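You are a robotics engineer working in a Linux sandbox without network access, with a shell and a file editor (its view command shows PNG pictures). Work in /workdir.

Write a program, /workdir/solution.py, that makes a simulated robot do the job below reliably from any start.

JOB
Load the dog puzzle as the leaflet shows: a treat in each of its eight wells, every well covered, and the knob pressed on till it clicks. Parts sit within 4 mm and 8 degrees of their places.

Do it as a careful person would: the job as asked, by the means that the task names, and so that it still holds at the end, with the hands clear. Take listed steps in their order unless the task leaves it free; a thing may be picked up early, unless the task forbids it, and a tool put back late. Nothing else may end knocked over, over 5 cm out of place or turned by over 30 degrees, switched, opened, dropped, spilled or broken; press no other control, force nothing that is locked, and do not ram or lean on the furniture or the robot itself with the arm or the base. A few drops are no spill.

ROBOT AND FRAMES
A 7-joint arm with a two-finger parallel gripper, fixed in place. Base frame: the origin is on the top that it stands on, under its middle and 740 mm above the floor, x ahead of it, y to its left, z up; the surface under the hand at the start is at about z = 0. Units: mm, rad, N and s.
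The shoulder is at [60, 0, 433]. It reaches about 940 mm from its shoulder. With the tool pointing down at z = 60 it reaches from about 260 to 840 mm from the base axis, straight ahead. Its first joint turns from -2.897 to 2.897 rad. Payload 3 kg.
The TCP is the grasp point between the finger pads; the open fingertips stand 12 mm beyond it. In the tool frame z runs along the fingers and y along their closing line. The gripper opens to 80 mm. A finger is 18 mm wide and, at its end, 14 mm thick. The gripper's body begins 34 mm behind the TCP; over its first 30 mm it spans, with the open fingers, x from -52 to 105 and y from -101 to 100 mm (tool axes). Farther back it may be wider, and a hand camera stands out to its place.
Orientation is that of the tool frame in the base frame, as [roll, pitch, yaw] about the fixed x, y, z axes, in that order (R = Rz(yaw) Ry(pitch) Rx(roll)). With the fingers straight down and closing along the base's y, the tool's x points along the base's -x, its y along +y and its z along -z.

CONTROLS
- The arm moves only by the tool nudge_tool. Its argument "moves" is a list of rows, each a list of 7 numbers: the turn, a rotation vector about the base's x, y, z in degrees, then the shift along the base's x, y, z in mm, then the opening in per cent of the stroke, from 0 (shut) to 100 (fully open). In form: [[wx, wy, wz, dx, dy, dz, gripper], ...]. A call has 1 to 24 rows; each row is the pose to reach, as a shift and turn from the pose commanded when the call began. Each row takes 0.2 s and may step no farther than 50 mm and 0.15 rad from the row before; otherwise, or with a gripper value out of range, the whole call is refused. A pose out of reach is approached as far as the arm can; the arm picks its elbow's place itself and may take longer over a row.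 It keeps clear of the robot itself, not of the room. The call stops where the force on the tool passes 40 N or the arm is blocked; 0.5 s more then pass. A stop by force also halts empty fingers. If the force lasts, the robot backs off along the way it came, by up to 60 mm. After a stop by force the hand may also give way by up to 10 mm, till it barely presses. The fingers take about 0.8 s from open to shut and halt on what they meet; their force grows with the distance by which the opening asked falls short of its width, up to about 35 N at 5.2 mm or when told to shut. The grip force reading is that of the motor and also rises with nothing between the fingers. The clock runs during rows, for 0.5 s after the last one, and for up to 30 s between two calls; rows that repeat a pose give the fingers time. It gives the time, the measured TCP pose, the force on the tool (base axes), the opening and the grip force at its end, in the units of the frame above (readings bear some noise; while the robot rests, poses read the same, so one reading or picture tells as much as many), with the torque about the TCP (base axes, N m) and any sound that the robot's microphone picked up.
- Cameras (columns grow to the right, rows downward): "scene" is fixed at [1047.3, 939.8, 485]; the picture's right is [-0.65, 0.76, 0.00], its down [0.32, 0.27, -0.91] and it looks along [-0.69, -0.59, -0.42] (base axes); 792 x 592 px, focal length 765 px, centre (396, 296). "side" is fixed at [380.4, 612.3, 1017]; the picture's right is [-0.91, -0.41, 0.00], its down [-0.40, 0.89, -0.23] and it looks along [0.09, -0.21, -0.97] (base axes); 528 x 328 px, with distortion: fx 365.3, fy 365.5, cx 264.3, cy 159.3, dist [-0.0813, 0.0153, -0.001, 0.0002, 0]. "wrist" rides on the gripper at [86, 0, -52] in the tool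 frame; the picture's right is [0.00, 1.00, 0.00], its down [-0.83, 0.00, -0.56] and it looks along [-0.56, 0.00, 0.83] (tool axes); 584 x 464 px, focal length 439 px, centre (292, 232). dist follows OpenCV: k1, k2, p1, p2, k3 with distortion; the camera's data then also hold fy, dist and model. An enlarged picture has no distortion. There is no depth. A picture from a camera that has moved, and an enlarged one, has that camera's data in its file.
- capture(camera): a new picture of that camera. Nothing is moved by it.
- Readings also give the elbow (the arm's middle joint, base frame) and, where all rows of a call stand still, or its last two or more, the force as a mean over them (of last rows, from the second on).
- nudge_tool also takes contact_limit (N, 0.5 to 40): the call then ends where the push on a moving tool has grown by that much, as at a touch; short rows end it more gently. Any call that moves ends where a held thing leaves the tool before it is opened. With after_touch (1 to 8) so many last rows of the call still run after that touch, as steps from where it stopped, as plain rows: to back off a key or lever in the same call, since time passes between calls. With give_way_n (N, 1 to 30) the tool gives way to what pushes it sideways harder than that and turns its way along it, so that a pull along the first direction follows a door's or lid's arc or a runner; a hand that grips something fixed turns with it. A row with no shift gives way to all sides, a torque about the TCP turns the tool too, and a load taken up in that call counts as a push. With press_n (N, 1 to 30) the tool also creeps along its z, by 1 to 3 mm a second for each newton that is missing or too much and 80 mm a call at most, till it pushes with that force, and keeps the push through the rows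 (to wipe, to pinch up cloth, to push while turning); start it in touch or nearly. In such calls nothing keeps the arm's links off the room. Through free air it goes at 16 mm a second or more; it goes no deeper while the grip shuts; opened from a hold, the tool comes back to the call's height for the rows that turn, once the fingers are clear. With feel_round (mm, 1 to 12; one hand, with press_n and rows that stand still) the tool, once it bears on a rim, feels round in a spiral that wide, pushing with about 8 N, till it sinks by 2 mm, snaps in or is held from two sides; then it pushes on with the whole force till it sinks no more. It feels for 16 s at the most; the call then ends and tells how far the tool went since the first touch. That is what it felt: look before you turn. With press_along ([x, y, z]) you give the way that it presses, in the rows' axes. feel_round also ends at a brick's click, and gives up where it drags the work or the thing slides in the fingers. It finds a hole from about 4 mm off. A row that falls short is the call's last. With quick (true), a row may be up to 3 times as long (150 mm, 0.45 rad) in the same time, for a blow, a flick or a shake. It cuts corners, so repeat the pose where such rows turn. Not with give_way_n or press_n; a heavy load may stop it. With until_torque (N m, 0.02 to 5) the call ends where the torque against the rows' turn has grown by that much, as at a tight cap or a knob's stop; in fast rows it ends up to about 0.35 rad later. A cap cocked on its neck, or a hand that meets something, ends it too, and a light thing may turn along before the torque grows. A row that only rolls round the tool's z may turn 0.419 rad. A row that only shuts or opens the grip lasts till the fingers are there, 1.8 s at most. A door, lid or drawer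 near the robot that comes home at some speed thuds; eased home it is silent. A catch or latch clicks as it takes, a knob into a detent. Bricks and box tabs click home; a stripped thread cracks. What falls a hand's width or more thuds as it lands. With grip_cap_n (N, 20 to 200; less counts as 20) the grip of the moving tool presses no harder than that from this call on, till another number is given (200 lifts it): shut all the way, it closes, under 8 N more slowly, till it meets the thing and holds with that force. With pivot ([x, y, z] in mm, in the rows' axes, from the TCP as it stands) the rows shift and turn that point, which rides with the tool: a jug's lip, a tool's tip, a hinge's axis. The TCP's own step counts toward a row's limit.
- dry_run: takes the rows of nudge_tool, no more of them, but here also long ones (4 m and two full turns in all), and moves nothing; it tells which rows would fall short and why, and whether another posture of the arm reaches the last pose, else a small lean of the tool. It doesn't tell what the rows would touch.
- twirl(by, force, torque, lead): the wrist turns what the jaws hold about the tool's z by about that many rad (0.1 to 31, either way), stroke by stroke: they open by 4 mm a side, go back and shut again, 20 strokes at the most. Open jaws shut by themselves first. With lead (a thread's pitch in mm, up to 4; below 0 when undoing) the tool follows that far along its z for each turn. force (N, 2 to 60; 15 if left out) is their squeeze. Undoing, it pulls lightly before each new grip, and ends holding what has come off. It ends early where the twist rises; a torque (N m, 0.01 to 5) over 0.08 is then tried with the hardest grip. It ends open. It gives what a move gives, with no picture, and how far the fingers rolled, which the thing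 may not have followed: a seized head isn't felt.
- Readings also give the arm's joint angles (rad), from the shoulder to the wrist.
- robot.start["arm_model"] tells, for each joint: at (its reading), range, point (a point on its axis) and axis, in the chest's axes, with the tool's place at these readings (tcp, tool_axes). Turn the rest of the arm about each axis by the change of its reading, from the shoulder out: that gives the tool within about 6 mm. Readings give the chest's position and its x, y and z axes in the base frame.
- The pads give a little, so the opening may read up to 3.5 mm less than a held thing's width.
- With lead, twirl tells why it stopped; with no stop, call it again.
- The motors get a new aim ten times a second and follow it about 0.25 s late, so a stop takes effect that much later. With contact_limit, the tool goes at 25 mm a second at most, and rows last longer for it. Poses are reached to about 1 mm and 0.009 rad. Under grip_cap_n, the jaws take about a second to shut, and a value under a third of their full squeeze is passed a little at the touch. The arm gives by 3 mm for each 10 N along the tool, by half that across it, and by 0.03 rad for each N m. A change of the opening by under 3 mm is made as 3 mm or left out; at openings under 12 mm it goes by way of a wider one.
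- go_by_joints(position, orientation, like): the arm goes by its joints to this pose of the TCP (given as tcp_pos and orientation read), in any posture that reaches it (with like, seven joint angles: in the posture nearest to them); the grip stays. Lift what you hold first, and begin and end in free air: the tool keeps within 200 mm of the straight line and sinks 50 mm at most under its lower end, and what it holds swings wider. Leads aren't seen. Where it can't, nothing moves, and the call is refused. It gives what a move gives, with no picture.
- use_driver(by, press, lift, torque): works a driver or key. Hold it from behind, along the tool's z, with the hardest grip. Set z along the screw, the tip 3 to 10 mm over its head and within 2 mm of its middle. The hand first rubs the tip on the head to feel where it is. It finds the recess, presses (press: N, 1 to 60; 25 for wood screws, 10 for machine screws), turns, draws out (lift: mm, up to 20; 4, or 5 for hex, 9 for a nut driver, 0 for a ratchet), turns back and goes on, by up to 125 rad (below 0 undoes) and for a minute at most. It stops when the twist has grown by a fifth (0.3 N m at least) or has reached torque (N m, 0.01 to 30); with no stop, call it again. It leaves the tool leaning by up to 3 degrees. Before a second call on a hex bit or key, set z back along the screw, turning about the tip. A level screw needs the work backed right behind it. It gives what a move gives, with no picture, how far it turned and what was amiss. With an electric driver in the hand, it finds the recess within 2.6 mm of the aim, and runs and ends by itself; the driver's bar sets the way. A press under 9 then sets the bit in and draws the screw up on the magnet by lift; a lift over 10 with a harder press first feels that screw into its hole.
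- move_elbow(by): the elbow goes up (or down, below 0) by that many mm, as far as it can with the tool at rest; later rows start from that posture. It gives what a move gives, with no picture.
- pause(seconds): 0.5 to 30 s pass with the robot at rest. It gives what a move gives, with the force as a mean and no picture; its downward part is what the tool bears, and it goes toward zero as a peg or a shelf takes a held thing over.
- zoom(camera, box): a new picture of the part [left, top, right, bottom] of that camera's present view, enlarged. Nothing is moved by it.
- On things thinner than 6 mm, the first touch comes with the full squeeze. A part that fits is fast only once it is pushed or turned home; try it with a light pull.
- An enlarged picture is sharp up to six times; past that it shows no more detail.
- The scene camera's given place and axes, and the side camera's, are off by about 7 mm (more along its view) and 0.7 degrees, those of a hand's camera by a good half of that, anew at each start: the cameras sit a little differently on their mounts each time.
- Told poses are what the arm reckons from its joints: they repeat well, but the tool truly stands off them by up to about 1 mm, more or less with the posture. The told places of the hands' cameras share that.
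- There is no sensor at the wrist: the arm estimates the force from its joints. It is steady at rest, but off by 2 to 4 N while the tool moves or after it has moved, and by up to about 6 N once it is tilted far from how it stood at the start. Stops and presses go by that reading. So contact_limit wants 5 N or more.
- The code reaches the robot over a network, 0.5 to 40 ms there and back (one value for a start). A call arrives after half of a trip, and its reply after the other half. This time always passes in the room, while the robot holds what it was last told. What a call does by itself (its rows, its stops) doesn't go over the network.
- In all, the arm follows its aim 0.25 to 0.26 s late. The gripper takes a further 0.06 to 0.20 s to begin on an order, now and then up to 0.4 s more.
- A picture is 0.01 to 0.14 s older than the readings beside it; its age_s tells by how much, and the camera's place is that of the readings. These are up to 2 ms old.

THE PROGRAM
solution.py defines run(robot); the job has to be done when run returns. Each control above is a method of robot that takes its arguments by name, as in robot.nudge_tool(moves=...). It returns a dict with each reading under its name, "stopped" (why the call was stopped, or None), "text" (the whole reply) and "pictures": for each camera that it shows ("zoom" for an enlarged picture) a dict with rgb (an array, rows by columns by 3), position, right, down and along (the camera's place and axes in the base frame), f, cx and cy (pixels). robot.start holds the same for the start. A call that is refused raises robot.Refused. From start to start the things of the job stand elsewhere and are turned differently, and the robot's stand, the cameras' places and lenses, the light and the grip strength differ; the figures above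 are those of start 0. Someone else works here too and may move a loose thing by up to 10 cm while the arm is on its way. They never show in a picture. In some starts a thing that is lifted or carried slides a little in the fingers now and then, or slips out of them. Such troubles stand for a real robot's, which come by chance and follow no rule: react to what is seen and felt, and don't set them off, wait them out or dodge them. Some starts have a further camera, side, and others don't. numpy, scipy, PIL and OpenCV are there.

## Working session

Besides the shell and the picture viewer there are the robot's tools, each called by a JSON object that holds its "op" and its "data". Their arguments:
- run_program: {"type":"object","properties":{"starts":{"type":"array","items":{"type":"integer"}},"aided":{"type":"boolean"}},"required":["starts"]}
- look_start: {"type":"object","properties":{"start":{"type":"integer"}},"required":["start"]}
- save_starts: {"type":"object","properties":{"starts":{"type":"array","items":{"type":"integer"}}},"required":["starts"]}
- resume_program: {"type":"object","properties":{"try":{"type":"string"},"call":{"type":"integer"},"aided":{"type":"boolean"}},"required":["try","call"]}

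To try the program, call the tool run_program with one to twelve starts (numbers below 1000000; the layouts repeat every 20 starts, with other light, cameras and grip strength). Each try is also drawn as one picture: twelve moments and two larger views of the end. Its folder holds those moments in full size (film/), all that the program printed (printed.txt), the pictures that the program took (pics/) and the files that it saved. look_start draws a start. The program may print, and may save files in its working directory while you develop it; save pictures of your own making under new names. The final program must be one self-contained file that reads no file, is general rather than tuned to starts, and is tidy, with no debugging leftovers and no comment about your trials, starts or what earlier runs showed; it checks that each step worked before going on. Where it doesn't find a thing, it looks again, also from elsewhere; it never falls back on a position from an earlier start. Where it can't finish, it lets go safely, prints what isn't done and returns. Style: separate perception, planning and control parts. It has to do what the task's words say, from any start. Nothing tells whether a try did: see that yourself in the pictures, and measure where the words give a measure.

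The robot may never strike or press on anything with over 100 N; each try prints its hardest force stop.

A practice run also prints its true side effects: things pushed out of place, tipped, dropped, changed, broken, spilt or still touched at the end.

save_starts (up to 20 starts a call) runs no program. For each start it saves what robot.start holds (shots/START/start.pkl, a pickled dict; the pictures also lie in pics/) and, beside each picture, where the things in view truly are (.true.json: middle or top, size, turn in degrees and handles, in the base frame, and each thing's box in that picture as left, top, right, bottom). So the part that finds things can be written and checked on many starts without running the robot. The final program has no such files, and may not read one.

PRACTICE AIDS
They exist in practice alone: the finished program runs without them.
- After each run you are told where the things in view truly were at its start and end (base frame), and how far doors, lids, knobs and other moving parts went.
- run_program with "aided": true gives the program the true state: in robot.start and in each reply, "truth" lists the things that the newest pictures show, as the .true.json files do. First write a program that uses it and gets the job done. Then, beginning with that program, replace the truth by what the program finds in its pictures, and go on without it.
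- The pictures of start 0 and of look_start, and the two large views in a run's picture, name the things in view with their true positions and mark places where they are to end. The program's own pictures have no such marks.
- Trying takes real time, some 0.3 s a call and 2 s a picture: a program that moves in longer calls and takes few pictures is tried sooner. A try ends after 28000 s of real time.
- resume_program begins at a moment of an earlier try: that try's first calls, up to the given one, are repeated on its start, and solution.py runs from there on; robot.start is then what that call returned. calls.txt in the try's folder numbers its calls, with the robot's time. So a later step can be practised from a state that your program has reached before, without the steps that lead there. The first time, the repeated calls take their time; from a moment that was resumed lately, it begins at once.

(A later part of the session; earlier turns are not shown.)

```bash
cd /workdir && sed -n 1,330p dev/src/c_perception.py
```

```text
# ======================================================================================
# Perception
# ======================================================================================

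PUZZLE_SEEN, PART_SEEN = 0.55, 0.5  # the least scores at which a fit is believed


@dataclass
class Camera:
    """What all pictures of one camera share: how it sits on its mount, and its colour cast."""
    correction: np.ndarray = field(default_factory=IDENTITY.copy)
    gains: np.ndarray = field(default_factory=lambda: np.full(3, 1 / 160))


class View:
    """A picture with its camera's pose and the tool's. Solids that block it are masked."""

    def __init__(self, picture, camera, tool=IDENTITY, opening=0.0):
        axes = np.column_stack([picture["right"], picture["down"], picture["along"]])
        self.told = pose(Rotation.from_matrix(axes).as_matrix(), picture["position"])
        self.camera, self.tool, self.opening = camera, tool, opening
        self.focal = picture["f"]
        self.centre = np.array([picture["cx"], picture["cy"]]) - 0.5
        self.smooth = cv2.GaussianBlur(picture["rgb"].astype(np.float32), (0, 0), 0.8)
        self.matches = {}
        self.blockers, self.free = [], self.mask(())

    def mask(self, blockers):
        """1 where the picture shows the scene, 0 at its border and on these solids."""
        blocked = np.ones(self.smooth.shape[:2], np.uint8)
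        blocked[1:-1, 1:-1] = 0
        for solid in blockers:
            outline = cv2.convexHull(self.project(solid).round().astype(np.int32))
            cv2.fillConvexPoly(blocked, outline, 1)
        return 1 - cv2.dilate(blocked, disc(3)).astype(np.float32)

    def from_tool(self):
        """The same picture in the tool's frame."""
        view = copy.copy(self)
        view.told, view.tool = inverse(self.tool) @ self.told, IDENTITY
        return view

    def behind(self, blockers):
        """The same picture with other solids masked."""
        view = copy.copy(self)
        view.blockers, view.free = list(blockers), self.mask(blockers)
        return view

    @property
    def fingers(self):
        return [apply(self.tool, corners(*box)) for box in finger_boxes(self.opening)]

    @property
    def frame(self):
        return self.told @ self.camera.correction

    def local(self, points):
        frame = self.frame
        return (points - frame[:3, 3]) @ frame[:3, :3]

    def project(self, points):
        local = self.local(points)
        return local[..., :2] / np.maximum(local[..., 2:], 1.0) * self.focal + self.centre

    def rays(self, pixels):
        flat = (pixels - self.centre) / self.focal
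        return np.column_stack([flat, np.ones(len(flat))]) @ self.frame[:3, :3].T

    def on_level(self, pixels, height):
        """Where the rays through these pixels meet a level plane."""
        eye, rays = self.frame[:3, 3], self.rays(pixels)
        return eye + rays * (height - eye[2]) / np.minimum(rays[:, 2:], -1e-3)

    def match(self, colour):
        """How well each pixel has this colour, from 0 to 1."""
        key = colour, tuple(self.camera.gains)
        if key not in self.matches:
            balanced = (self.smooth * self.camera.gains).astype(np.float32)
            balanced = np.where(self.smooth > 248, balanced.max(axis=2, keepdims=True), balanced)
            hue, saturation, brightness = cv2.split(cv2.cvtColor(balanced, cv2.COLOR_RGB2HSV))
            middle, half = np.mean(colour.hue), np.ptp(colour.hue) / 2
            result = ramp(abs((hue - middle + 180) % 360 - 180), half + 4, half - 4)
            for values, (low, high) in ((saturation, colour.saturation),
                                        (brightness, colour.brightness),
                                        (saturation * brightness, colour.chroma)):
                result = result * ramp(values, low - 0.03, low + 0.03)
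                result = result * ramp(values, high + 0.03, high - 0.03)
            self.matches[key] = result.astype(np.float32)
        return self.matches[key]


def sample(image, pixels):
    """An image's values at a table of pixels, and zero outside it."""
    return cv2.remap(image, pixels.astype(np.float32), None, cv2.INTER_LINEAR)


def balance_colours(camera, views):
    """Sets a camera's gains so that the mat shows its known colour."""
    for colour in (Colour((222, 315), (0.08, 0.4), (0.3, 9)), MAT_COLOUR):
        pixels = np.vstack([view.smooth[view.match(colour) > 0.9] for view in views])
        pixels = pixels[pixels.max(axis=1) < 250]
        if len(pixels) > 1000:
            level = pixels.mean(axis=1, keepdims=True)
            camera.gains = MAT_BALANCE / np.median(pixels / level, axis=0) / np.median(level)


class Relief:
    """A height map of the table, in cells of 1 mm."""
    SIZE = 1300

    def __init__(self, centre, heights=None):
        self.centre = np.round(centre[:2])
        self.origin = self.centre - self.SIZE // 2
        self.heights = np.zeros((self.SIZE,) * 2, np.float32) if heights is None else heights

    def cells(self, points):
        return np.clip(np.rint(points[..., :2] - self.origin).astype(np.int32), 0, self.SIZE - 1)

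    def at(self, points):
        cells = self.cells(points)
        return self.heights[cells[..., 1], cells[..., 0]]

    def adding(self, things):
        heights = self.heights.copy()
        for thing in things:
            normal = thing.frame[:3, 2] if tilt(thing.frame) < 20 else UP
            for solid in thing.solids:
                outline = cv2.convexHull(self.cells(solid))
                x, y, width, depth = cv2.boundingRect(outline)
                inside = cv2.fillConvexPoly(np.zeros((depth, width), np.uint8), outline - (x, y), 1)
                rows, columns = np.ogrid[y:y + depth, x:x + width]
                top = ((solid @ normal).max() - normal[0] * (columns + self.origin[0])
                       - normal[1] * (rows + self.origin[1])) / normal[2]
                window = heights[y:y + depth, x:x + width]
                window[:] = np.maximum(window, inside * top)
        return Relief(self.centre, heights)

    def depth(self, points):
        """How far the deepest of these points lies under the surface."""
        return float((self.at(points) - points[..., 2]).max())

    def joined(self, other):
        return Relief(self.centre, np.maximum(self.heights, other.heights))

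    def widened(self, margin):
        return Relief(self.centre, cv2.dilate(self.heights, disc(margin)))

    def hides(self, points, eye):
        walk = points[:, None] + unit(eye - points)[:, None] * np.arange(5, 90, 3)[:, None]
        return (self.at(walk) > walk[..., 2] + 1.5).any(axis=1)

    def grid(self, centre, half, cell):
        """The surface's points in a square about a centre."""
        steps = np.arange(-half, half + 1, cell, dtype=float)
        flat = np.stack(np.meshgrid(centre[0] + steps, centre[1] + steps), axis=-1)
        return np.dstack([flat, self.at(flat)])


def side_normals(directions):
    return unit(np.column_stack([directions[:, 1], -directions[:, 0]]))


def rim_edges(thing, view):
    """Like model_edges. Where a wall faces the camera, its foot shows better than its top."""
    places, ways, walls = np.hsplit(thing.shape.rims, (3, 6))
    eye = apply(inverse(thing.frame), view.frame[:3, 3])
    places = places - walls * UP * ((np.cross(ways, UP) * (eye - places)).sum(axis=1) > 0)[:, None]
    points, ahead = apply(thing.frame, places), apply(thing.frame, places + ways)
    return points, side_normals(view.project(ahead) - view.project(points))


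def model_edges(thing, view):
    """Points of a thing that should show as edges, with their outward normals in the picture."""
    if thing.shape.rims is not None:
        return rim_edges(thing, view)
    hulls = []
    for solid in thing.solids:
        pixels = view.project(solid)
        loop = cv2.convexHull(pixels.astype(np.float32), returnPoints=False)[:, 0]
        loop = np.append(loop, loop[0])
        hulls.append((solid[loop], pixels[loop], side_normals(np.diff(pixels[loop], axis=0))))
    points, normals = [], []
    for hull in hulls:
        vertices, pixels, sides = hull
        run = np.append(0, np.cumsum(np.linalg.norm(np.diff(pixels, axis=0), axis=1)))
        count = int(np.clip(run[-1] / 3, 16, 120))
        place = np.interp((np.arange(count) + 0.5) / count * run[-1], run, np.arange(len(run)))
        side = np.minimum(place.astype(int), len(sides) - 1)
        along = vertices[side] + (place - side)[:, None] * np.diff(vertices, axis=0)[side]
        beyond = view.project(along) + 0.7 * sides[side]
        outer = apply(inverse(thing.frame), along)[:, 2] > thing.shape.unseen
        for _, other, other_sides in (each for each in hulls if each is not hull):
            outer &= (beyond @ other_sides.T > (other[:-1] * other_sides).sum(axis=1)).any(axis=1)
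        points.append(along[outer])
        normals.append(sides[side][outer])
    return np.vstack(points), np.vstack(normals)


@dataclass
class Edges:
    """Model edges in one view, and how far off the picture shows them."""
    points: np.ndarray
    normals: np.ndarray
    offsets: np.ndarray         # pixels, along the normals
    strengths: np.ndarray       # from 0 to 1
    scale: np.ndarray           # pixels per mm


def measure_edges(thing, view, reach, relief):
    """Looks across each visible model edge, as far as reach, for the edge in the picture."""
    if view.local(thing.middle)[2] < 30 and thing.shape.rims is None:
        return None
    points, normals = model_edges(thing, view)
    pixels, depth = view.project(points), view.local(points)[:, 2]
    seen = (depth > 30) & (sample(view.free, pixels[None])[0] > 0.99)
    if relief is not None:
        seen &= ~relief.hides(points, view.frame[:3, 3])
    if seen.sum() < 6:
        return None
    points, normals, pixels = points[seen], normals[seen], pixels[seen]
    scale = view.focal / depth[seen]
    span = np.clip(reach * scale, 2.5, 60)[:, None]
    steps = np.arange(-np.ceil(span.max()) - 3, np.ceil(span.max()) + 4)
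    lines = pixels[:, None] + steps[:, None] * normals[:, None]
    colours = sample(view.smooth, lines)
    contrast = np.linalg.norm(colours[:, 4:-2] - colours[:, 2:-4], axis=2)
    contrast /= colours.mean(axis=(1, 2))[:, None] + 30
    strength = ramp(contrast, 0.02, 0.1) * (sample(view.free, lines)[:, 3:-3] > 0.99)
    if thing.shape.rims is None:
        inside = sample(view.match(thing.shape.colour), lines)
        inner = np.maximum(inside[:, :-6], inside[:, 1:-5])
        strength *= 0.1 + 0.9 * ramp(inner - inside[:, 6:], 0.0, 0.6)
    steps = steps[3:-3]
    merit = strength * np.sqrt(contrast) * np.maximum(1 - 0.5 * (steps / span) ** 2, 0)
    merit[:, 1:-1] *= (contrast[:, 1:-1] >= contrast[:, :-2]) & (contrast[:, 1:-1] >= contrast[:, 2:])
    rows, best = np.arange(len(points)), 1 + merit[:, 1:-1].argmax(axis=1)
    before, peak, after = (contrast[rows, best + k] for k in (-1, 0, 1))
    between = np.clip((after - before) / np.maximum(4 * peak - 2 * (before + after), 1e-6), -1, 1)
    found = strength[rows, best] * (merit[rows, best] > 0)
    return Edges(points, normals, steps[best] + between, found, scale)


def agreement(thing, views, relief=None):
    """The share of a thing's visible edges that the pictures show where the model has them."""
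    found = [measure_edges(thing, view, 1.0, relief) for view in views]
    marks = [edges.strengths * np.exp(-0.5 * (edges.offsets ** 2 / (1 + (0.45 * edges.scale) ** 2)))
             for edges in found if edges]
    return float(np.concatenate(marks).sum() / (sum(map(len, marks)) + 5)) if marks else 0.0


def edge_equations(thing, view, reach, relief=None):
    """Weighted equations that tie edge offsets to a twist of the thing and one of the camera."""
    edges = measure_edges(thing, view, reach, relief)
    if edges is None:
        return np.zeros((0, 13))
    local = view.local(edges.points)
    inward = -(edges.normals * local[:, :2]).sum(axis=1) / local[:, 2]
    own = np.column_stack([edges.normals, inward]) * edges.scale[:, None]
    world = own @ view.frame[:3, :3].T
    noise = 0.5 ** 2 + (0.2 * edges.scale) ** 2
    tolerance = noise + (0.3 * reach * edges.scale) ** 2
    weights = edges.strengths / noise / (1 + edges.offsets ** 2 / tolerance)
    weights *= min(1.0, 15 / len(weights))  # neighbouring edge points err alike
    return np.column_stack([world, np.cross(edges.points - thing.middle, world),
                            -own, -np.cross(local, own), edges.offsets]) * np.sqrt(weights)[:, None]


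def solve_step(equations, slack, so_far):
    """The least-squares step, held back so that the steps so far stay within the slack."""
    rows, offsets = equations[:, :len(slack)], equations[:, -1]
    return np.linalg.solve(rows.T @ rows + np.diag(slack ** -2.0),
                           rows.T @ offsets - so_far / slack ** 2)


def in_radians(slack):
    return np.array([*slack[:3], *np.radians(slack[3:])])


def moved(thing, step):
    about = shift(*thing.middle)
    return Thing(thing.shape, about @ twist(step) @ inverse(about) @ thing.frame)


def fit(thing, views, slack, reach=6.0, relief=None):
    """Moves a thing until its edges lie on those of the pictures.

    slack tells how far it may be off: along x, y and z (mm) and about these axes (degrees).
    """
    total = np.zeros(6)
    for span in np.append(np.geomspace(reach, 1.0, 6), 1.0):
        equations = np.vstack([edge_equations(thing, view, span, relief) for view in views])
        step = solve_step(equations, in_radians(slack), total)
        thing, total = moved(thing, step), total + step
    thing.score = agreement(thing, views, relief)
    return thing


def calibrate(camera, puzzle, views):
    """Finds how the wrist camera truly sits, from views of the puzzle and of the fingers."""
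    slack = np.append(in_radians((10, 10, 0.1, 0.5, 0.5, 5)), in_radians((4, 4, 7, 0.6, 0.6, 0.6)))
    total = np.zeros(12)
    puzzle = Thing(PUZZLE, shift(*puzzle.frame[:2, 3], PUZZLE_TOP) @ turn("z", heading(puzzle.frame)))
    fingers = [(Thing(finger_marks(view.opening), view.tool), view.behind(())) for view in views]
    for with_fingers, reach in ((False, 14), (False, 5), (True, 3.5), (True, 2)):
        for span in np.geomspace(reach, 1.0, 6):
            equations = [edge_equations(puzzle, view, span + with_fingers) for view in views]
            if with_fingers:
                equations += [edge_equations(marks, view, span) * (np.arange(13) >= 6) * 3
                              for marks, view in fingers]
            step = solve_step(np.vstack(equations), slack, total)
            puzzle, total = moved(puzzle, step[:6]), total + step
            camera.correction = camera.correction @ twist(step[6:])
    puzzle.score = agreement(puzzle, views)
    return puzzle


def aligned(view, puzzle):
    """The view with the arm's small errors of pose taken out, so that the puzzle shows true."""
    seen = fit(puzzle, [view], (1.5, 1.5, 0.7, 0.15, 0.15, 0.15), 4)
    view = copy.copy(view)
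    view.told = puzzle.frame @ inverse(seen.frame) @ view.told
    return view


def colour_map(views, colour, points):
    """How well the views agree that a table of points has this colour."""
    total, count = np.zeros(points.shape[:2], np.float32), 0.3
    for view in views:
        pixels = view.project(points)
        free = sample(view.free, pixels)
```

```bash
cd /workdir && sed -n 330,640p dev/src/c_perception.py
```

```text
        free = sample(view.free, pixels)
        total, count = total + free * sample(view.match(colour), pixels), count + free
    return total / count


def find_mat(views, centre, half):
    """The mat as a flat box, with x along its longer side, or None."""
    cell = 3
    points = Relief(centre).grid(centre, half, cell) + MAT_TOP * UP
    mask = (colour_map(views, MAT_COLOUR, points) > 0.5).astype(np.uint8)
    mask = cv2.morphologyEx(mask, cv2.MORPH_OPEN, disc(2))
    labels, count = ndimage.label(cv2.dilate(mask, disc(8)))
    sizes = np.bincount(labels[mask > 0], minlength=count + 1)
    if sizes.max() * cell ** 2 < 150 ** 2:
        return None
    flat = points[(labels == sizes.argmax()) & (mask > 0)][:, :2].astype(np.float32)
    middle, size, angle = cv2.minAreaRect(flat)
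    shape = Shape("mat", [prism(rectangle(max(size) / 2, min(size) / 2), 0, MAT_TOP)], MAT_COLOUR)
    return Thing(shape, shift(*middle) @ turn("z", angle + 90 * (size[1] > size[0])))


def footprint_filter(shape, yaw, cell):
    """A kernel that rewards colour inside a shape's footprint and penalises it just outside."""
    half = int(shape.radius / cell) + 7
    inside = np.zeros((2 * half + 1,) * 2, np.uint8)
    for solid in Thing(shape, turn("z", yaw)).solids:
        cells = np.rint(solid[:, :2] / cell + half).astype(np.int32)
        cv2.fillConvexPoly(inside, cv2.convexHull(cells), 1)
    around = cv2.dilate(inside, disc(6)) - cv2.dilate(inside, disc(2))
    return (inside / inside.sum() - around / around.sum()).astype(np.float32)


def colour_spots(shape, views, ground, centre, half):
    """Yields point and yaw wherever the colours look like this shape, best first."""
    cell = 2
    points = ground.grid(centre, half, cell)
    level = PUZZLE_THICKNESS if shape is PUZZLE else 0.4 * shape.height
    colours = colour_map(views, shape.colour, points + level * UP)
    yaws = np.arange(0, max(shape.likeness, 1), min(30, 600 / shape.radius))
    votes = np.array([cv2.filter2D(colours, -1, footprint_filter(shape, yaw, cell)) for yaw in yaws])
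    best = votes.max(axis=0)
    peaks = np.argwhere((best == ndimage.maximum_filter(best, int(shape.radius / cell) + 5))
                        & (best > 0.15))
    for row, column in sorted(peaks, key=lambda peak: -best[tuple(peak)])[:shape.count + 6]:
        yield points[row, column], yaws[votes[:, row, column].argmax()]


def resting(shape, attitude, point):
    """A part in this attitude, with its middle over a point and its lowest point at its height."""
    frame = attitude @ shift(*-shape.middle)
    return Thing(shape, shift(*(point - apply(frame, shape.vertices)[:, 2].min() * UP)) @ frame)


def attitudes(shape, yaw):
    """The ways in which a thing that looks turned by yaw is likely to lie."""
    if shape.symmetry:
        return [turn("z", yaw + extra) for extra in np.arange(0, shape.symmetry, shape.likeness)]
    lying = [turn("z", angle) @ turn("y", 90) for angle in range(0, 180, 45)]
    return [IDENTITY] + (lying if shape is TREAT else [])


def best_fit(guesses, views, reach, relief):
    fits = [fit(guess, views, (8, 8, 5, 6, 6, 12), reach, relief) for guess in guesses]
    return max(fits, key=lambda thing: thing.score - 0.0003 * tilt(thing.frame))


def settled(part):
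    """The part with the measuring noise taken out of a small tilt, and right side up if alike."""
    frame = part.frame
    if part.shape.reversible and tilt(frame) > 90:
        frame = frame @ shift(z=part.shape.height) @ turn("x", 180)
    if tilt(frame) < (8 if part.shape.radius < 15 else 2):
        frame = shift(*part.middle) @ turn("z", heading(frame)) @ shift(*-part.shape.middle)
    return Thing(part.shape, frame, part.score)


def overlap(first, second):
    """Whether two things would take up the same room."""
    inside = apply(inverse(second.frame), first.middle) - second.shape.middle
    return bool((abs(inside) < np.ptp(second.shape.vertices, axis=0) / 2 + (2, 2, 12)).all())


def find_parts(shape, views, ground, centre, half, known=()):
    """Parts of this shape near a centre that aren't among the known things, best first."""
    found = []
    for point, yaw in colour_spots(shape, views, ground, centre, half):
        guesses = [resting(shape, attitude, point) for attitude in attitudes(shape, yaw)]
        if not any(overlap(guesses[0], other) for other in known):
            found.append(best_fit(guesses, views, 7, ground))
    parts = []
    for thing in sorted(found, key=lambda thing: -thing.score):
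        if not any(overlap(thing, other) for other in [*known, *parts]):
            parts.append(thing)
    return parts


def stereo_points(left, right):
    """Points on textured surfaces, from two views that lie side by side."""
    base = right.frame[:3, 3] - left.frame[:3, 3]
    down = unit(np.cross(left.frame[:3, 2], base))
    axes = np.column_stack([unit(base), down, np.cross(unit(base), down)])
    height, width = left.free.shape
    margin = 128
    pixels = np.stack(np.meshgrid(np.arange(-margin, width), np.arange(height)), axis=-1)
    rays = np.dstack([(pixels - left.centre) / left.focal, np.ones(pixels.shape[:2])]) @ axes.T
    maps = [view.project(view.frame[:3, 3] + 1000 * rays) for view in (left, right)]
    images = [sample(view.smooth, at).astype(np.uint8) for view, at in zip((left, right), maps)]
    matcher = cv2.StereoSGBM_create(0, margin, 5, P1=600, P2=4800, disp12MaxDiff=1,
                                    uniquenessRatio=15, speckleWindowSize=150, speckleRange=1)
    disparity = matcher.compute(*images) / 16
    grey = images[0].mean(axis=2, dtype=np.float32)
    across, upright = (cv2.blur(abs(cv2.Sobel(grey, -1, *order, scale=1 / 8)), (5, 5))
                       for order in ((1, 0), (0, 1)))
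    partner = sample(sample(right.free, maps[1]),
                     pixels + np.dstack([margin - disparity, 0 * disparity]))
    good = (disparity > 10) & (across > np.maximum(1.5, 0.6 * upright))
    good &= sample(left.free, maps[0]) * partner > 0.99
    depth = left.focal * np.linalg.norm(base) / disparity[good]
    return left.frame[:3, 3] + rays[good] * depth[:, None]


def find_clutter(pairs, known):
    """A relief of the large things that stand on the table besides those in the known relief."""
    cell = 5
    points = np.vstack([stereo_points(*pair) for pair in pairs])
    points = points[(points[:, 2] > 14) & (points[:, 2] > known.widened(10).at(points) + 14)]
    index = (known.cells(points) // cell)[:, ::-1].T
    heights, counts = np.zeros((2, Relief.SIZE // cell, Relief.SIZE // cell), np.float32)
    np.maximum.at(heights, tuple(index), points[:, 2])
    np.add.at(counts, tuple(index), 1)
    heights *= counts >= 4
    closed = cv2.morphologyEx(heights, cv2.MORPH_CLOSE, disc(2))
    labels, _ = ndimage.label(cv2.morphologyEx(closed, cv2.MORPH_OPEN, disc(1)) > 0)
    smooth, clutter = cv2.medianBlur(closed, 3), np.zeros_like(heights)
    for label in np.flatnonzero(np.bincount(labels.ravel()) * cell ** 2 > 50 ** 2)[1:]:
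        measured = (labels == label) & (heights > 0) & (smooth > 0)
        surface = interpolate.griddata(np.argwhere(measured), smooth[measured],
                                       tuple(np.indices(heights.shape)), fill_value=0)
        solid = cv2.morphologyEx((surface > 0).astype(np.uint8), cv2.MORPH_OPEN, disc(4))
        if solid.sum() * cell ** 2 > 65 ** 2:
            clutter = np.maximum(clutter, surface * solid)
    return Relief(known.centre, np.kron(clutter, np.ones((cell, cell))).astype(np.float32))


def holds_treat(views, well):
    """Whether a treat shows down in the well whose mouth has this frame, and none beside it."""
    def share(radii, height):
        points = apply(well, lathe([(radius, height) for radius in radii], 24))[None]
        return colour_map(views, TREAT.colour, points).mean()

    note("well", round(share((2, 5, 7, 9), -4), 2), round(share((19, 22), 0), 2)) if len(views) < 3 else None  #dev
    return share((2, 5, 7, 9), -4) > 0.2 and share((19, 22), 0) < 0.06


def in_track(part, puzzle):
    """Whether a part is a slider that sits down between the rails."""
    local = shift(y=-TRACK_Y) @ inverse(puzzle.frame) @ part.frame
    return bool(part.shape.name == SLIDER.name and tilt(local) < 4
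                and (abs(local[:3, 3]) < (SLIDE + 3, 3, 2.5)).all())


def refit_held(held, view):
    """The part in the fingers as a picture shows it, in the tool's frame."""
    views = [view.from_tool()]
    spin = 3 if held.shape is BLOCK else 1
    steady = fit(held, views, (1.5, 0.3, 0.7, 0.2, 0.4, spin), 3)
    pivot = shift(z=PAD_MIDDLE)
    slid = [shift(z=down) @ pivot @ turn("y", angle) @ inverse(pivot) @ held.frame
            for down in (0, 5) for angle in (0, -15, 15)]
    fits = [fit(Thing(held.shape, frame), views, (4, 0.4, 4, 1, 8, 2 * spin), 5) for frame in slid]
    best = max([steady, *fits], key=lambda thing: thing.score + 0.1 * (thing is steady))
    note("held", best, held, round(steady.score, 2), round(max(f.score for f in fits), 2), "SLID" * (best is not steady))  #dev
    return best


class Scene:
    """All that is known about the table. Until it is surveyed, all of it counts as tall clutter."""

    def __init__(self, mat):
        self.mat = mat
        self.puzzle = None
        self.clutter = Relief(mat.middle)
        self.clutter.heights += 250
        self.loose = []
        self.filled = set()
        self.failed_grasps = []

    def placed(self):
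        return [Thing(place.shape, place.frame(self.puzzle)) for place in PLACES
                if place in self.filled and place.shape is not TREAT]

    def ground(self):
        """The surfaces that parts can lie on."""
        slab = Thing(replace(PUZZLE, solids=PUZZLE.solids[:1]), self.puzzle.frame)
        return Relief(self.mat.middle).adding([self.mat, slab])

    def relief(self, without=None):
        """Everything but the clutter and one loose part."""
        things = [STAND, self.mat, *([self.puzzle, *self.placed()] if self.puzzle else [])]
        return Relief(self.mat.middle).adding(
            things + [part for part in self.loose if part is not without])

    def spare_parts(self, shape):
        return [part for part in self.loose if part.shape.name == shape.name]

    def wanted(self, shape):
        """How many parts of this shape have yet to be put in."""
        return sum(place.shape is shape and place not in self.filled for place in PLACES)

    def fitted_puzzle(self, guess, views, slack, reach):
        covers = [solid for place in self.filled if place.shape is not TREAT
                  for solid in Thing(place.shape, place.frame(guess)).solids]
        covers += [solid for part in self.loose for solid in part.solids] + guess.solids[2:3]
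        return fit(guess, [view.behind(view.blockers + covers) for view in views], slack, reach)

    def follow_puzzle(self, views):
        """Follows the puzzle where it has been nudged; False if the views don't show it there."""
        seen = self.fitted_puzzle(self.puzzle, views, (2, 2, 0.4, 0.1, 0.1, 0.7), 5)
        note("puzzle", seen, self.puzzle)  #dev
        if seen.score > PUZZLE_SEEN:
            self.puzzle = seen
        return seen.score > PUZZLE_SEEN

    def locate_puzzle(self, views, least=PUZZLE_SEEN):
        """Searches the views for the puzzle; False if they don't show it."""
        bare = Relief(self.mat.middle).adding([self.mat])
        spots = itertools.islice(colour_spots(PUZZLE, views, bare, self.mat.middle, 400), 2)
        guesses = [Thing(PUZZLE, shift(*point[:2], PUZZLE_TOP) @ attitude)
                   for point, yaw in spots for attitude in attitudes(PUZZLE, yaw)]
        if self.filled:
            guesses = [guess for guess in [self.puzzle, *guesses]
                       if guess.frame[:3, 0] @ self.puzzle.frame[:3, 0] > 0]
        fits = [self.fitted_puzzle(guess, views, (10, 10, 0.5, 0.3, 0.3, 5), 14) for guess in guesses]
        best = max(fits, key=lambda thing: thing.score, default=None)
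        note("located", best, self.puzzle)  #dev
        if best is None or best.score < least:
            return False
        self.puzzle = best
        return True

    def seated_part(self, place, views):
        """The part at its place or on its slide toward it, as the views show it, or None."""
        goal, shape = place.frame(self.puzzle), place.shape.seated()
        others = [thing for thing in self.placed() if distance(thing.frame, goal) > 1]
        relief = Relief(self.mat.middle).adding(others)
        shares = np.linspace(0, 1, 6) if place.slide else [0]
        fits = [fit(Thing(shape, goal @ shift(x=-share * place.slide)), views, (3, 3, 0.4, 2, 2, 4),
                    6, relief) for share in shares]
        best = max(fits, key=lambda thing: thing.score)
        note("seated " + place.name, best, Thing(shape, goal)) if best.score > 0.3 or len(views) < 3 else None  #dev
        return best if best.score > PART_SEEN else None

    def is_filled(self, place, views):
        if place.shape is TREAT:
            return holds_treat(views, place.frame(self.puzzle) @ shift(z=WELL_DEPTH))
        part = self.seated_part(place, views)
        if part is None:
            return False
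        error = inverse(place.frame(self.puzzle)) @ part.frame
        turned = abs(heading(error)) if place.shape.symmetry else 0
        return bool(np.linalg.norm(error[:2, 3]) < (1.8 if place.slide else 3.2)
                    and abs(error[2, 3]) < 2.5 and tilt(error) < 5 and turned < 6)

    def check_places(self, views):
        """Tells anew which places are filled. A treat that is down in its well stays there."""
        self.filled = {place for place in PLACES
                       if place.shape is TREAT and place in self.filled
                       or self.is_filled(place, views)}

    def find_loose(self, views):
        """Finds the parts that have yet to be put in."""
        halfway = [self.seated_part(place, views) for place in PLACES
                   if place.slide and place not in self.filled]
        self.loose = [part for part in halfway if part and in_track(part, self.puzzle)][:1]
        sunken = [Thing(TREAT, place.frame(self.puzzle) @ shift(z=-7)) for place in self.filled
                  if place.shape is TREAT]
        for shape in PARTS:
            lacking = self.wanted(shape) - len(self.spare_parts(shape))
            if lacking > 0:
                found = find_parts(shape, views, self.ground(), self.mat.middle, 500,
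                                   self.placed() + sunken + self.loose)
                note("found " + shape.name, *[f"{p.middle.round()} t{tilt(p.frame):.0f} {p.score:.2f};" for p in found[:lacking + 1]])  #dev
                self.loose += [settled(part) for part in found[:lacking] if part.score > PART_SEEN]

    def refit_loose(self, part, views):
        """The part as close views show it, or None if it isn't there any more."""
        relief, shape = self.relief(without=part), part.shape
        foot = np.append(part.middle[:2], self.ground().at(part.middle))
        level, free = [], [part]
        if not in_track(part, self.puzzle):
            level = [resting(shape, attitude, foot)
                     for attitude in attitudes(shape, heading(part.frame))]
            free += [Thing(shape, part.frame @ turn("z", 90))] * (shape.likeness == 90)
        level = [fit(guess, views, (4, 4, 0.6, 0.4, 0.4, 15), 6, relief) for guess in level]
        free = [fit(guess, views, (4, 4, 1.5, 5, 5, 10), 6, relief) for guess in free]
        best = max(level + free, key=lambda thing: thing.score + 0.07 * (thing in level))
        note("part", best, part, [round(f.score, 2) for f in level], [round(f.score, 2) for f in free])  #dev
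        if min(best.score, agreement(best, views[-1:], relief) + 0.25) < PART_SEEN:
            return None
        self.loose[self.loose.index(part)] = best = settled(best)
        return best
```

```bash
cd /workdir && cat dev/src/d_planning.py
```

```text
# ======================================================================================
# Planning
# ======================================================================================

FINGERS_DOWN = turn("y", 180)   # at roll 0, with the camera on the robot's side of the hand
PITCHES = (0, 10, -10, 20, -20, -26, 28, 35, 42, 48)
LOOK_HEIGHT = 80.0              # over a grasp or a place, for the first look at it
RELEASE_GAP = 5.0               # by which each finger opens to let go


def pitched(pitch):
    """The tool, fingers down, with the middle of its pads at the origin and its camera raised."""
    return FINGERS_DOWN @ turn("y", pitch) @ shift(z=-PAD_MIDDLE)


def posture(tool):
    """A tool pose as azimuth, radius and height about the shoulder, then roll and lean."""
    offset = tool[:3, 3] - SHOULDER
    azimuth = np.degrees(np.arctan2(offset[1], offset[0]))
    rotation = (turn("z", -azimuth) @ tool)[:3, :3]
    lean = unit(np.cross(-UP, rotation[:, 2])) * np.arccos(np.clip(-rotation[2, 2], -1, 1))
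    level = Rotation.from_rotvec(-lean).as_matrix() @ rotation
    roll = (np.degrees(np.arctan2(-level[1, 0], -level[0, 0])) + 135) % 360 - 135
    return np.array([azimuth, np.hypot(*offset[:2]), tool[2, 3], roll, *np.degrees(lean[:2])])


def tool_at(values):
    azimuth, radius, height, roll, *lean = values
    return (shift(*SHOULDER[:2]) @ turn("z", azimuth) @ shift(radius, 0, height)
            @ twist([0, 0, 0, *np.radians(lean), 0]) @ turn("z", roll) @ FINGERS_DOWN)


def outward(tool):
    return unit((tool[:3, 3] - SHOULDER) * (1, 1, 0))


def wrist(tool):
    axis, away = tool[:3, 2], outward(tool)
    return tool[:3, 3] - WRIST_TO_TCP * axis - WRIST_OFFSET * unit(away - (away @ axis) * axis)


def forearm(tool):
    """The direction from the elbow to the wrist, with the elbow at its highest."""
    arm = wrist(tool) - SHOULDER
    span = np.linalg.norm(arm)
    cosine = np.clip((FOREARM ** 2 + span ** 2 - UPPER_ARM ** 2) / (2 * FOREARM * span), -1, 1)
    return cosine * unit(arm) - np.sqrt(1 - cosine ** 2) * unit(np.cross(arm, np.cross(UP, arm)))


def bend(tool):
    """The angle by which the hand points lower than the forearm's axis."""
    arm, hand = (np.degrees(np.arctan2(way[2], way @ outward(tool)))
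                 for way in (forearm(tool), tool[:3, 2]))
    return arm - FOREARM_SKEW - hand


def stretch(tool):
    return float(np.linalg.norm(wrist(tool) - SHOULDER))


def within_reach(tool):
    """The pose, shifted away from the robot or toward it where the arm could not reach it."""
    arm, away = wrist(tool) - SHOULDER, outward(tool)
    wanted = np.clip(np.linalg.norm(arm), LEAST_STRETCH + 3, MOST_STRETCH)
    out = arm @ away
    return shift(*away * (np.sqrt(max(wanted ** 2 - arm @ arm + out ** 2, 0)) - out)) @ tool


def above(tool, height):
    return within_reach(shift(z=height) @ tool)


def strain(tool):
    """How awkward a pose is for the arm; infinite if it or the way up from it is out of reach."""
    _, _, _, roll, sideways, forward = posture(tool)
    near, far = stretch(shift(z=25) @ tool), stretch(tool)
    lean = np.hypot(sideways, forward)
    if not (LEAST_ROLL < roll < MOST_ROLL and near > LEAST_STRETCH and far < MOST_STRETCH
            and lean < 52 and bend(above(tool, LOOK_HEIGHT)) > LEAST_BEND):
        return np.inf
    return (lean / 8 + abs(sideways) / 12 + 3 * ramp(abs(roll - 45), 110, 150)
            + 6 * ramp(far, MOST_STRETCH - 25, MOST_STRETCH)
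            + 3 * ramp(near, LEAST_STRETCH + 40, LEAST_STRETCH))


def swing(first, second):
    """The cost of turning the hand from one pose to the other."""
    return float(np.linalg.norm((posture(first) - posture(second))[3:])) / 90


def surface_points(boxes, spacing):
    points = []
    for box in boxes:
        axes = [np.linspace(*ends, int(np.ptp(ends) / spacing) + 2) for ends in box]
        grid = corners(*axes)
        points.append(grid[((grid == grid.min(axis=0)) | (grid == grid.max(axis=0))).any(axis=1)])
    return np.vstack(points)


BODY_POINTS = surface_points(HAND_BODY[:5], 12)
FLANGE_POINTS = surface_points(HAND_BODY[5:], 22)
WRIST_POINTS = lathe([(WRIST_RADIUS, side) for side in np.linspace(*WRIST_SIDES, 7)], 12)


def arm_points(tool):
    """Points on the wrist's housing and on the lower half of the forearm."""
    axis = tool[:3, 2]
    left = unit(np.cross(outward(tool), axis))
    housing = WRIST_POINTS @ np.array([axis, np.cross(left, axis), left]) + wrist(tool)
    return np.vstack([housing - length * forearm(tool) for length in (0, 80, 160)])


@functools.cache
def finger_points(opening):
    return surface_points(finger_boxes(opening), 4)


class Room:
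    """Tells how the hand fits among the things on the table, around a part that it takes."""

    def __init__(self, scene, part=None):
        self.scene = scene
        bare = scene.relief(without=part)
        self.clutter = scene.clutter.widened(4)
        self.close, self.wide = bare.widened(2), bare.joined(self.clutter).widened(6)
        self.part = Relief(bare.centre).adding([part] if part else [])
        self.far = self.wide.joined(self.clutter.widened(12)).joined(self.part)

    def body_depth(self, tool):
        """By how much the hand's body and the wrist are too low."""
        body = apply(tool, BODY_POINTS)
        upper = np.vstack([apply(tool, FLANGE_POINTS), arm_points(tool)])
        return max(self.wide.depth(body) + 4, self.clutter.depth(body) + 8,
                   self.far.depth(upper) + 12)

    def finger_depth(self, tool, opening):
        """By how much the fingers are too low. The clutter's rough outline may hide free nooks."""
        points = apply(tool, finger_points(opening))
        return max(self.close.depth(points) + 2, self.clutter.depth(points) - 30)

    def crowding(self, tool, opening):
        """A cost for fingers and body that come near other things."""
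        body, fingers = apply(tool, BODY_POINTS), apply(tool, finger_points(opening))
        brush = np.maximum(self.clutter.at(fingers) - fingers[:, 2], 0).mean()
        return (3 * (self.wide.depth(fingers) > -1.5) + 15 * np.sqrt(brush)
                + 2 * ramp(self.far.depth(body), -15, 0))

    def route(self, start, goal, opening, held=None):
        """Legs up, across and down, with the crossing as low as the things on the way allow."""
        first, last = posture(start), posture(goal)
        change = abs(last - first)
        count = int(max(np.radians(change[0]) * max(first[1], last[1]), change[1],
                        3 * change[3:].max()) / 20) + 1
        values = np.linspace(first, last, count + 1)
        points = np.vstack([finger_points(opening), BODY_POINTS, FLANGE_POINTS]
                           + ([] if held is None else held.solids))
        slant = np.linspace(first[2], last[2], count + 1)
        for cruise in np.append(np.arange(min(first[2], last[2]), 500, 6.0), 500):
            values[:, 2] = np.maximum(slant, cruise)
            across = [within_reach(tool_at(row)) for row in values]
            if all(self.far.depth(np.vstack([apply(tool, points), arm_points(tool)])) < -14
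                   for tool in across):
                break
        return [rising(start, across[0]), across, rising(goal, across[-1])[::-1] + [goal]]


def rising(low, high):
    """Poses from low up to high: straight up for as long as that is within reach."""
    rise = high[2, 3] - low[2, 3]
    return [above(low, height) for height in np.linspace(0, rise, int(rise / 25) + 2)[1:]]


@dataclass
class Grasp:
    tool: np.ndarray
    width: float
    opening: float
    cost: float


def release_opening(width):
    return width + 2 * RELEASE_GAP


def is_lying(part):
    return tilt(part.frame) > 50


def standing_grips(part):
    """Yields tool poses on the grips of a part that stands, each with its grip and a cost."""
    for grip in part.shape.grips:
        closings = ([(angle + skew, abs(skew) / 2) for angle in grip.headings for skew in (0, -18, 18)]
                    or [(angle - heading(part.frame), 0) for angle in range(0, 360, 15)])
        for (angle, cost), pitch, aside in itertools.product(closings, PITCHES,
                                                             {0, grip.play, -grip.play}):
            height = grip.height + 1.5 * abs(np.sin(np.radians(2 * pitch)))
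            tool = part.frame @ turn("z", angle - 90) @ shift(aside, 0, height) @ pitched(pitch)
            yield tool, grip, grip.cost + cost + abs(aside) / 2


def lying_grips(part):
    """The same for a part on its side: across its axis or, if it is stubby, by its two ends."""
    shape, axis = part.shape, part.frame[:3, 2]
    bearing = np.degrees(np.arctan2(axis[1], axis[0]))
    grip, stubby = replace(shape.grips[0], spare=5), shape.height < 20
    spots = shape.middle[2] + np.array([-5, 0, 5]) if stubby else [grip.height]
    for side, pitch, along in itertools.product((0, 180), range(-26, 53, 6), spots):
        centre = shift(*apply(part.frame, along * UP))
        yield centre @ turn("z", bearing + side) @ pitched(pitch), grip, 0
    for side, pitch, aside in itertools.product((90, 270), PITCHES, (0, -4, 4) if stubby else ()):
        tool = shift(*part.middle) @ turn("z", bearing + side) @ shift(aside) @ pitched(pitch)
        yield tool, replace(grip, width=shape.height), abs(aside) / 2


def closes_along_track(tool, puzzle):
    return abs(tool[:3, 1] @ puzzle.frame[:3, 0]) > 0.99


def has_failed(scene, tool):
    """How many grasps much like this one have gone wrong."""
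    return sum(distance(tool, other) < 12 and abs(tool[:3, 1] @ other[:3, 1]) > 0.9
               and tool[:3, 2] @ other[:3, 2] > 0.98 for other in scene.failed_grasps)


def grasps(room, part, tool_now):
    """The grasps on a part that the hand has room for, cheapest first."""
    found, puzzle = [], room.scene.puzzle
    to_slide = in_track(part, puzzle)
    for tool, grip, cost in (lying_grips if is_lying(part) else standing_grips)(part):
        cost += strain(tool) + 6 * has_failed(room.scene, tool)
        if np.isinf(cost) or to_slide and not closes_along_track(tool, puzzle):
            continue
        for gap in (9, 5):
            opening = grip.width + 2 * gap
            rise = max(0, room.finger_depth(tool, opening), room.finger_depth(tool, grip.width))
            raised = shift(z=rise) @ tool
            if (rise <= grip.spare and room.body_depth(raised) <= 0
                    and room.part.depth(apply(raised, BODY_POINTS)) < -2):
                crowding = room.crowding(raised, opening)
                extra = rise / 3 + (9 - gap) / 2 + crowding + swing(tool_now, tool)
                found.append(Grasp(raised, grip.width, opening, cost + extra))
                if crowding < 3:
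                    break
    return sorted(found, key=lambda grasp: grasp.cost)


def squeezed(part, tool):
    """The part in the tool's frame, once the fingers have centred it and squared it up."""
    frame = inverse(tool) @ part.frame
    if part.shape.grips[0].headings:
        closing = heading(inverse(frame) @ turn("z", 90))
        frame = frame @ turn("z", (closing + 45) % 90 - 45)
    return Thing(part.shape, shift(y=-apply(frame, part.shape.middle)[1]) @ frame)


def ways_into(room, place, held, opening, tool_now):
    """The costs and tool poses that put a held part down into its place, cheapest first."""
    found, goal = [], place.frame(room.scene.puzzle)
    for yaw in np.arange(0, 360, place.shape.symmetry or 15):
        stops = [goal @ shift(x=-slide) @ turn("z", yaw) @ inverse(held.frame)
                 for slide in dict.fromkeys((place.slide, 0))]
        tool, cost = stops[0], max(map(strain, stops))
        if np.isinf(cost):
            continue
        rise = max(max(room.finger_depth(stop, opening), room.body_depth(stop)) for stop in stops)
        if place.shape is TREAT:        # the fingers can't follow it into the well
            tool, fall = shift(z=rise) @ tool, rise - WELL_DEPTH + 5
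            cost += fall / 2 if fall < TRACK_HEIGHT + 10 else np.inf
        else:
            cost += 4 * max(rise - 0.5, 0) if rise < 2 else np.inf
        if place.slide and not closes_along_track(tool, room.scene.puzzle):
            cost += 5                   # it has to be gripped anew for the slide
        if np.isfinite(cost):
            found.append((cost + swing(tool_now, tool) + room.crowding(tool, opening) / 2, tool))
    return sorted(found, key=lambda way: way[0])


def free_spots(room, shape, count=5):
    """Points of the mat that lie well clear of everything and in easy reach."""
    points = room.wide.grid(room.scene.mat.middle, 300, 5)
    clear = 5 * ndimage.distance_transform_edt(points[..., 2] == MAT_TOP) - shape.radius
    radius = np.linalg.norm((points - SHOULDER)[..., :2], axis=-1)
    merit = np.minimum(clear, 70) - 0.4 * np.maximum(abs(radius - 520) - 110, 0)
    merit[clear < 4] = -np.inf
    spots = []
    while len(spots) < count and np.isfinite(merit.max()):
        spots.append(points[np.unravel_index(merit.argmax(), merit.shape)])
        merit[np.linalg.norm(points - spots[-1], axis=-1) < 50] = -np.inf
    return spots


def put_down_pitches(held):
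    """The hand's pitches at which a held part can be let go on a flat top, with their costs.

    A part that can't be turned quite upright is let go tilted, to rock onto its underside.
    Failing that, it is laid on its side, for a better grasp.
    """
    found = []
    for pitch in range(-28, 53, 2):
        part = Thing(held.shape, pitched(pitch) @ held.frame)
        lean = tilt(part.frame)
        lean = min(lean, 180 - lean) if held.shape.reversible else lean
        ground = np.vstack(part.solids)[:, 2].min()
        if apply(pitched(pitch), BODY_POINTS)[:, 2].min() > ground + 4:
            if lean < 32:
                found.append((lean / 2.5 + abs(pitch) / 8, pitch))
            elif abs(lean - 90) < 3:
                found.append((27 + abs(pitch) / 8, pitch))
    return sorted(found)


def ways_down(room, spots, held, opening, tool_now):
    """Yields costs and tool poses that put a held part on the mat, roughly the cheapest first."""
    for (cost, pitch), spot in itertools.product(put_down_pitches(held), spots):
        attitude = pose((pitched(pitch) @ held.frame)[:3, :3])
        tools = [resting(held.shape, turn("z", yaw) @ attitude, spot).frame @ inverse(held.frame)
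                 for yaw in range(0, 360, 20)]
        efforts = [strain(tool) + swing(tool_now, tool) - abs(pitch) / 8 for tool in tools]
        for index in np.argsort(efforts)[:np.isfinite(efforts).sum()]:
            rise = max(0, room.finger_depth(tools[index], opening))
            tool = shift(z=rise) @ tools[index]
            if rise < 4 and room.body_depth(tool) <= 0:
                yield cost + efforts[index] + rise, tool


@dataclass
class Plan:
    """A grasp with the pose for letting go: at the place, or on the mat for a better grasp."""
    grasp: Grasp
    release: np.ndarray
    staged: bool
    cost: float


def plans(room, part, place, tool_now):
    """Yields plans that bring a part nearer to its place, roughly the cheapest first."""
    waiting, spots = [], free_spots(room, part.shape)
    least = 6 if place.position[:2] in TRACK_WELLS and place.shape is TREAT else 2
    for grasp in grasps(room, part, tool_now):
        waiting.sort(key=lambda plan: plan.cost)
        while waiting and waiting[0].cost <= grasp.cost + least + 1:
            yield waiting.pop(0)
        held = Thing(part.shape, inverse(grasp.tool) @ part.frame)
        hold = held, release_opening(grasp.width), grasp.tool
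        direct = [] if is_lying(part) else ways_into(room, place, *hold)[:2]
        waiting += [Plan(grasp, tool, False, grasp.cost + cost) for cost, tool in direct]
        if not direct or direct[0][0] > 12:
            for cost, tool in itertools.islice(ways_down(room, spots, *hold), 1):
                waiting.append(Plan(grasp, tool, True, grasp.cost + cost + 12))
    yield from sorted(waiting, key=lambda plan: plan.cost)


def looking(eye, target, right):
    """The tool pose that puts the wrist camera at eye, aimed at target."""
    along = unit(target - eye)
    right = unit(right - (right @ along) * along)
    return pose(np.column_stack([right, np.cross(along, right), along]), eye) @ inverse(CAMERA_MOUNT)


def overview_poses(target, offsets=(0,)):
    """High poses that look down on a point, side by side at these offsets."""
    away = outward(shift(*target))
    radius = np.clip(np.linalg.norm((target - SHOULDER)[:2]), 260, 560)
    eye, right = SHOULDER * (1, 1, 0) + radius * away + 580 * UP, np.cross(UP, away)
    return [shift(*offset * right) @ looking(eye, target, right) for offset in offsets]


def survey_targets(mat, half_x, half_y):
    return apply(mat.frame, prism(rectangle(half_x, half_y), 0, 0)[::2])


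def puzzle_poses(puzzle):
    """Poses that show the whole puzzle from opposite sides."""
    azimuth = posture(puzzle.frame)[0]
    tools = [turn("z", azimuth + roll) @ FINGERS_DOWN @ turn("y", 10) for roll in (-70, 110)]
    return [within_reach(shift(*puzzle.middle - apply(tool @ CAMERA_MOUNT, (0, 0, 380))) @ tool)
            for tool in tools]
```

```bash
cd /workdir && cat dev/src/e_control.py dev/src/z_dev.py
```

```text
# ======================================================================================
# Control
# ======================================================================================

class Mishap(Exception):
    """A step went otherwise than planned, so the table needs a fresh look."""


class Arm:
    """Moves the tool through poses. Rows count from the commanded pose, which is kept here."""
    ROWS, ROW_TURN = 20, 0.13
    SOFT_FORCE = 5.0            # newtons that hold a treat and leave no dent

    def __init__(self, robot):
        self.robot = robot
        self.reading = robot.start
        self.aim = self.tool
        self.opening = FULL_OPENING
        self.camera = Camera()
        self.held = None        # the part in the fingers, in the tool's frame
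        self.held_width = 0.0
        self.soft_squeeze = 1.9     # by how much the opening is asked short of a soft part's width
        self.heard = ""

    @property
    def tool(self):
        rotation = Rotation.from_euler("xyz", self.reading["orientation"]).as_matrix()
        return pose(rotation, self.reading["tcp_pos"])

    @property
    def width(self):
        return self.reading["gripper_width"]

    @property
    def is_squeezing(self):
        return self.reading["gripper_force"] > 1.2 and self.width > self.opening + 0.5

    @property
    def has_heard_click(self):
        return "snap" in self.heard or "click" in self.heard

    def rows(self, poses):
        return [[*map(float, np.degrees(rotation_between(self.aim, target))),
                 *map(float, (target - self.aim)[:3, 3]), 100 * self.opening / FULL_OPENING]
                for target in poses]

    def can_follow(self, *paths):
        picks = [path[pick] for path in paths
                 for pick in np.unique(np.linspace(0, len(path) - 1, 8).round().astype(int))]
        try:
            reply = self.robot.dry_run(moves=self.rows(picks))
        except self.robot.Refused:
            note("dry refused")  #dev
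            return False
        note("dry", reply["text"][:150]) if "would fall short" in reply else None  #dev
        return "would fall short" not in reply

    def send(self, poses, **options):
        """One call of rows; returns why it was stopped, if it was."""
        self.reading = self.robot.nudge_tool(moves=self.rows(poses), **options)
        self.heard += str(self.reading.get("heard", ""))
        stopped = self.reading["stopped"]
        note_move(self, poses[-1], options)  #dev
        if not stopped:
            self.aim = poses[-1]
        elif "on the row's line" in stopped:
            way = unit((poses[-1] - self.aim)[:3, 3])
            self.aim = shift(*way * (way @ (self.tool - self.aim)[:3, 3])) @ self.aim
        else:
            self.aim = self.tool
        if self.held is not None and not self.is_squeezing:
            name, self.held = self.held.shape.name, None
            raise Mishap(f"the {name} slipped out")
        return stopped

    def follow(self, path, step=40.0, **options):
        """Goes through these poses in short rows; returns why it was stopped, if it was."""
        poses = []
        for start, end in zip([self.aim, *path], path):
            count = max(distance(start, end) / step,
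                        np.linalg.norm(rotation_between(start, end)) / self.ROW_TURN)
            poses += [between(start, end, share)
                      for share in np.linspace(0, 1, int(np.ceil(count - 0.01)) + 1)[1:]]
        for first in range(0, len(poses), self.ROWS):
            rows = poses[first:first + self.ROWS]
            stopped = self.send(rows + rows[-1:], **options)
            if stopped:
                return stopped
        return None

    def move(self, path, step=40.0):
        """Goes through free air."""
        stopped = self.follow(path, step)
        if stopped or distance(self.tool, self.aim) > 4:
            self.aim = self.tool
            raise Mishap(f"the arm did not get through ({stopped})")
        self.aim = between(self.aim, self.tool, 0.15)

    def feel(self, goal, step=2.5, limit=7.0):
        """Goes gently toward a pose; True if it met something on the way."""
        return bool(self.follow([goal], step, contact_limit=limit))

    def grip(self, opening, force=200):
        self.opening = opening
        self.send([self.aim] * 3, grip_cap_n=force)

    def clasp(self, width, soft):
        """Closes on a part of this width, lightly if it is soft; True if it is then held."""
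        cap = 20 if soft else 200
        self.grip(width + 3.5, cap)
        self.grip(width - self.soft_squeeze if soft else 0, cap)
        holds = self.is_squeezing and -4 < self.width - width < 2.5
        if holds and soft:
            share = (self.SOFT_FORCE / self.reading["gripper_force"]) ** 0.7
            self.soft_squeeze = float(np.clip(self.soft_squeeze * share, 1.6, 2.6))
        return holds

    def release(self):
        self.held = None
        self.grip(release_opening(self.held_width))

    def untwist(self):
        """Brings the elbow back over the line from shoulder to wrist, where it has drifted off."""
        if abs(self.reading["joint angles"][2]) > 0.3:
            before = self.reading["joint angles"]  #dev
            self.reading = self.robot.move_elbow(by=150)
            note("elbow", np.round(before, 2), np.round(self.reading["joint angles"], 2), self.reading["stopped"], (self.tool - self.aim)[:3, 3].round(1))  #dev
        if abs(self.reading["joint angles"][2]) > 0.9 and self.aim[2, 3] > 330:
            azimuth, _, _, roll, *_ = np.radians(posture(self.aim))
            self.reading = self.robot.go_by_joints(
                position=self.reading["tcp_pos"], orientation=self.reading["orientation"],
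                like=[float(azimuth), 0, 0, 2, 0, 1.5, float(-roll)])
            self.aim = self.tool
            note("joints", np.round(self.reading["joint angles"], 2), self.reading["stopped"])  #dev

    def look(self):
        """A wrist picture with the fingers masked."""
        picture = self.robot.capture(camera="wrist")["pictures"]["wrist"]
        view = View(picture, self.camera, self.tool, self.width)
        note_view(view, picture, self)  #dev
        return view.behind(view.fingers)






import pickle, time, traceback
_LOG = open("log.txt", "w"); _SHOTS = []; _STATE = {"truth": None, "t0": time.time(), "clock": 0}
np.set_printoptions(suppress=True, linewidth=200)
def _fmt(a, b):
    s = f"{a.shape.name} {a.middle.round(1)} h{heading(a.frame):.1f} t{tilt(a.frame):.1f} sc {a.score:.2f}"
    if b is not None:
        s += f" d{(a.middle - b.middle).round(1)} r{np.degrees(rotation_between(b.frame, a.frame)).round(1)}"
    return s
def note(*a):
    a = list(a)
    if len(a) > 2 and isinstance(a[1], Thing):
        if _SHOTS: _SHOTS[-1]["fits"].append((a[0], a[1].shape.name, a[1].frame))
        a[1:3] = [_fmt(a[1], a[2])]
    print(*a, file=_LOG, flush=True)
def note_move(arm, want, options):
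    r = arm.reading; _STATE["clock"] = r["clock"]
    st = (r["stopped"] or "")[:110]
    print(f"  mv t{r['clock']:.0f} {want[:3,3].round(1)} e{(arm.tool-want)[:3,3].round(1)} {np.degrees(np.linalg.norm(rotation_between(want,arm.tool))):.1f} F{r['force']} w{r['gripper_width']}/{r['gripper_force']} q{np.round(r['joint angles'],1)}", options or "", r.get("heard", ""), st and "STOP " + st, file=_LOG, flush=True)
def note_view(view, picture, arm):
    p = dict(picture); p["rgb"] = cv2.imencode(".png", picture["rgb"])[1]
    _SHOTS.append(dict(pic=p, tool=view.tool, w=view.opening, camera=arm.camera.__dict__, fits=[], held=arm.held and (arm.held.shape.name, arm.held.frame)))
    print(f" view {len(_SHOTS)-1} (real {time.time()-_STATE['t0']:.0f})", file=_LOG, flush=True)
def note_scene(scene):
    n = _STATE["scenes"] = _STATE.get("scenes", 0) + 1
    h = np.maximum(scene.relief().heights, scene.clutter.heights)
    cv2.imwrite(f"scene{n}.png", cv2.applyColorMap((np.sqrt(np.clip(h/260, 0, 1))*255).astype(np.uint8), cv2.COLORMAP_TURBO)[::-1])
    pickle.dump(dict(mat=(scene.mat.shape.solids, scene.mat.frame), puzzle=scene.puzzle.frame, clutter=(scene.clutter.centre, scene.clutter.heights[::5, ::5]), loose=[(p.shape.name, p.frame) for p in scene.loose], filled=[p.name for p in scene.filled]), open(f"scene{n}.pkl", "wb"))
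    note("filled", sorted(p.name for p in scene.filled))
_run = run
def run(robot):
    try:
        _run(robot)
    except Exception:
        note(traceback.format_exc()); raise
    finally:
        pickle.dump(_SHOTS, open("log.pkl", "wb"))
```

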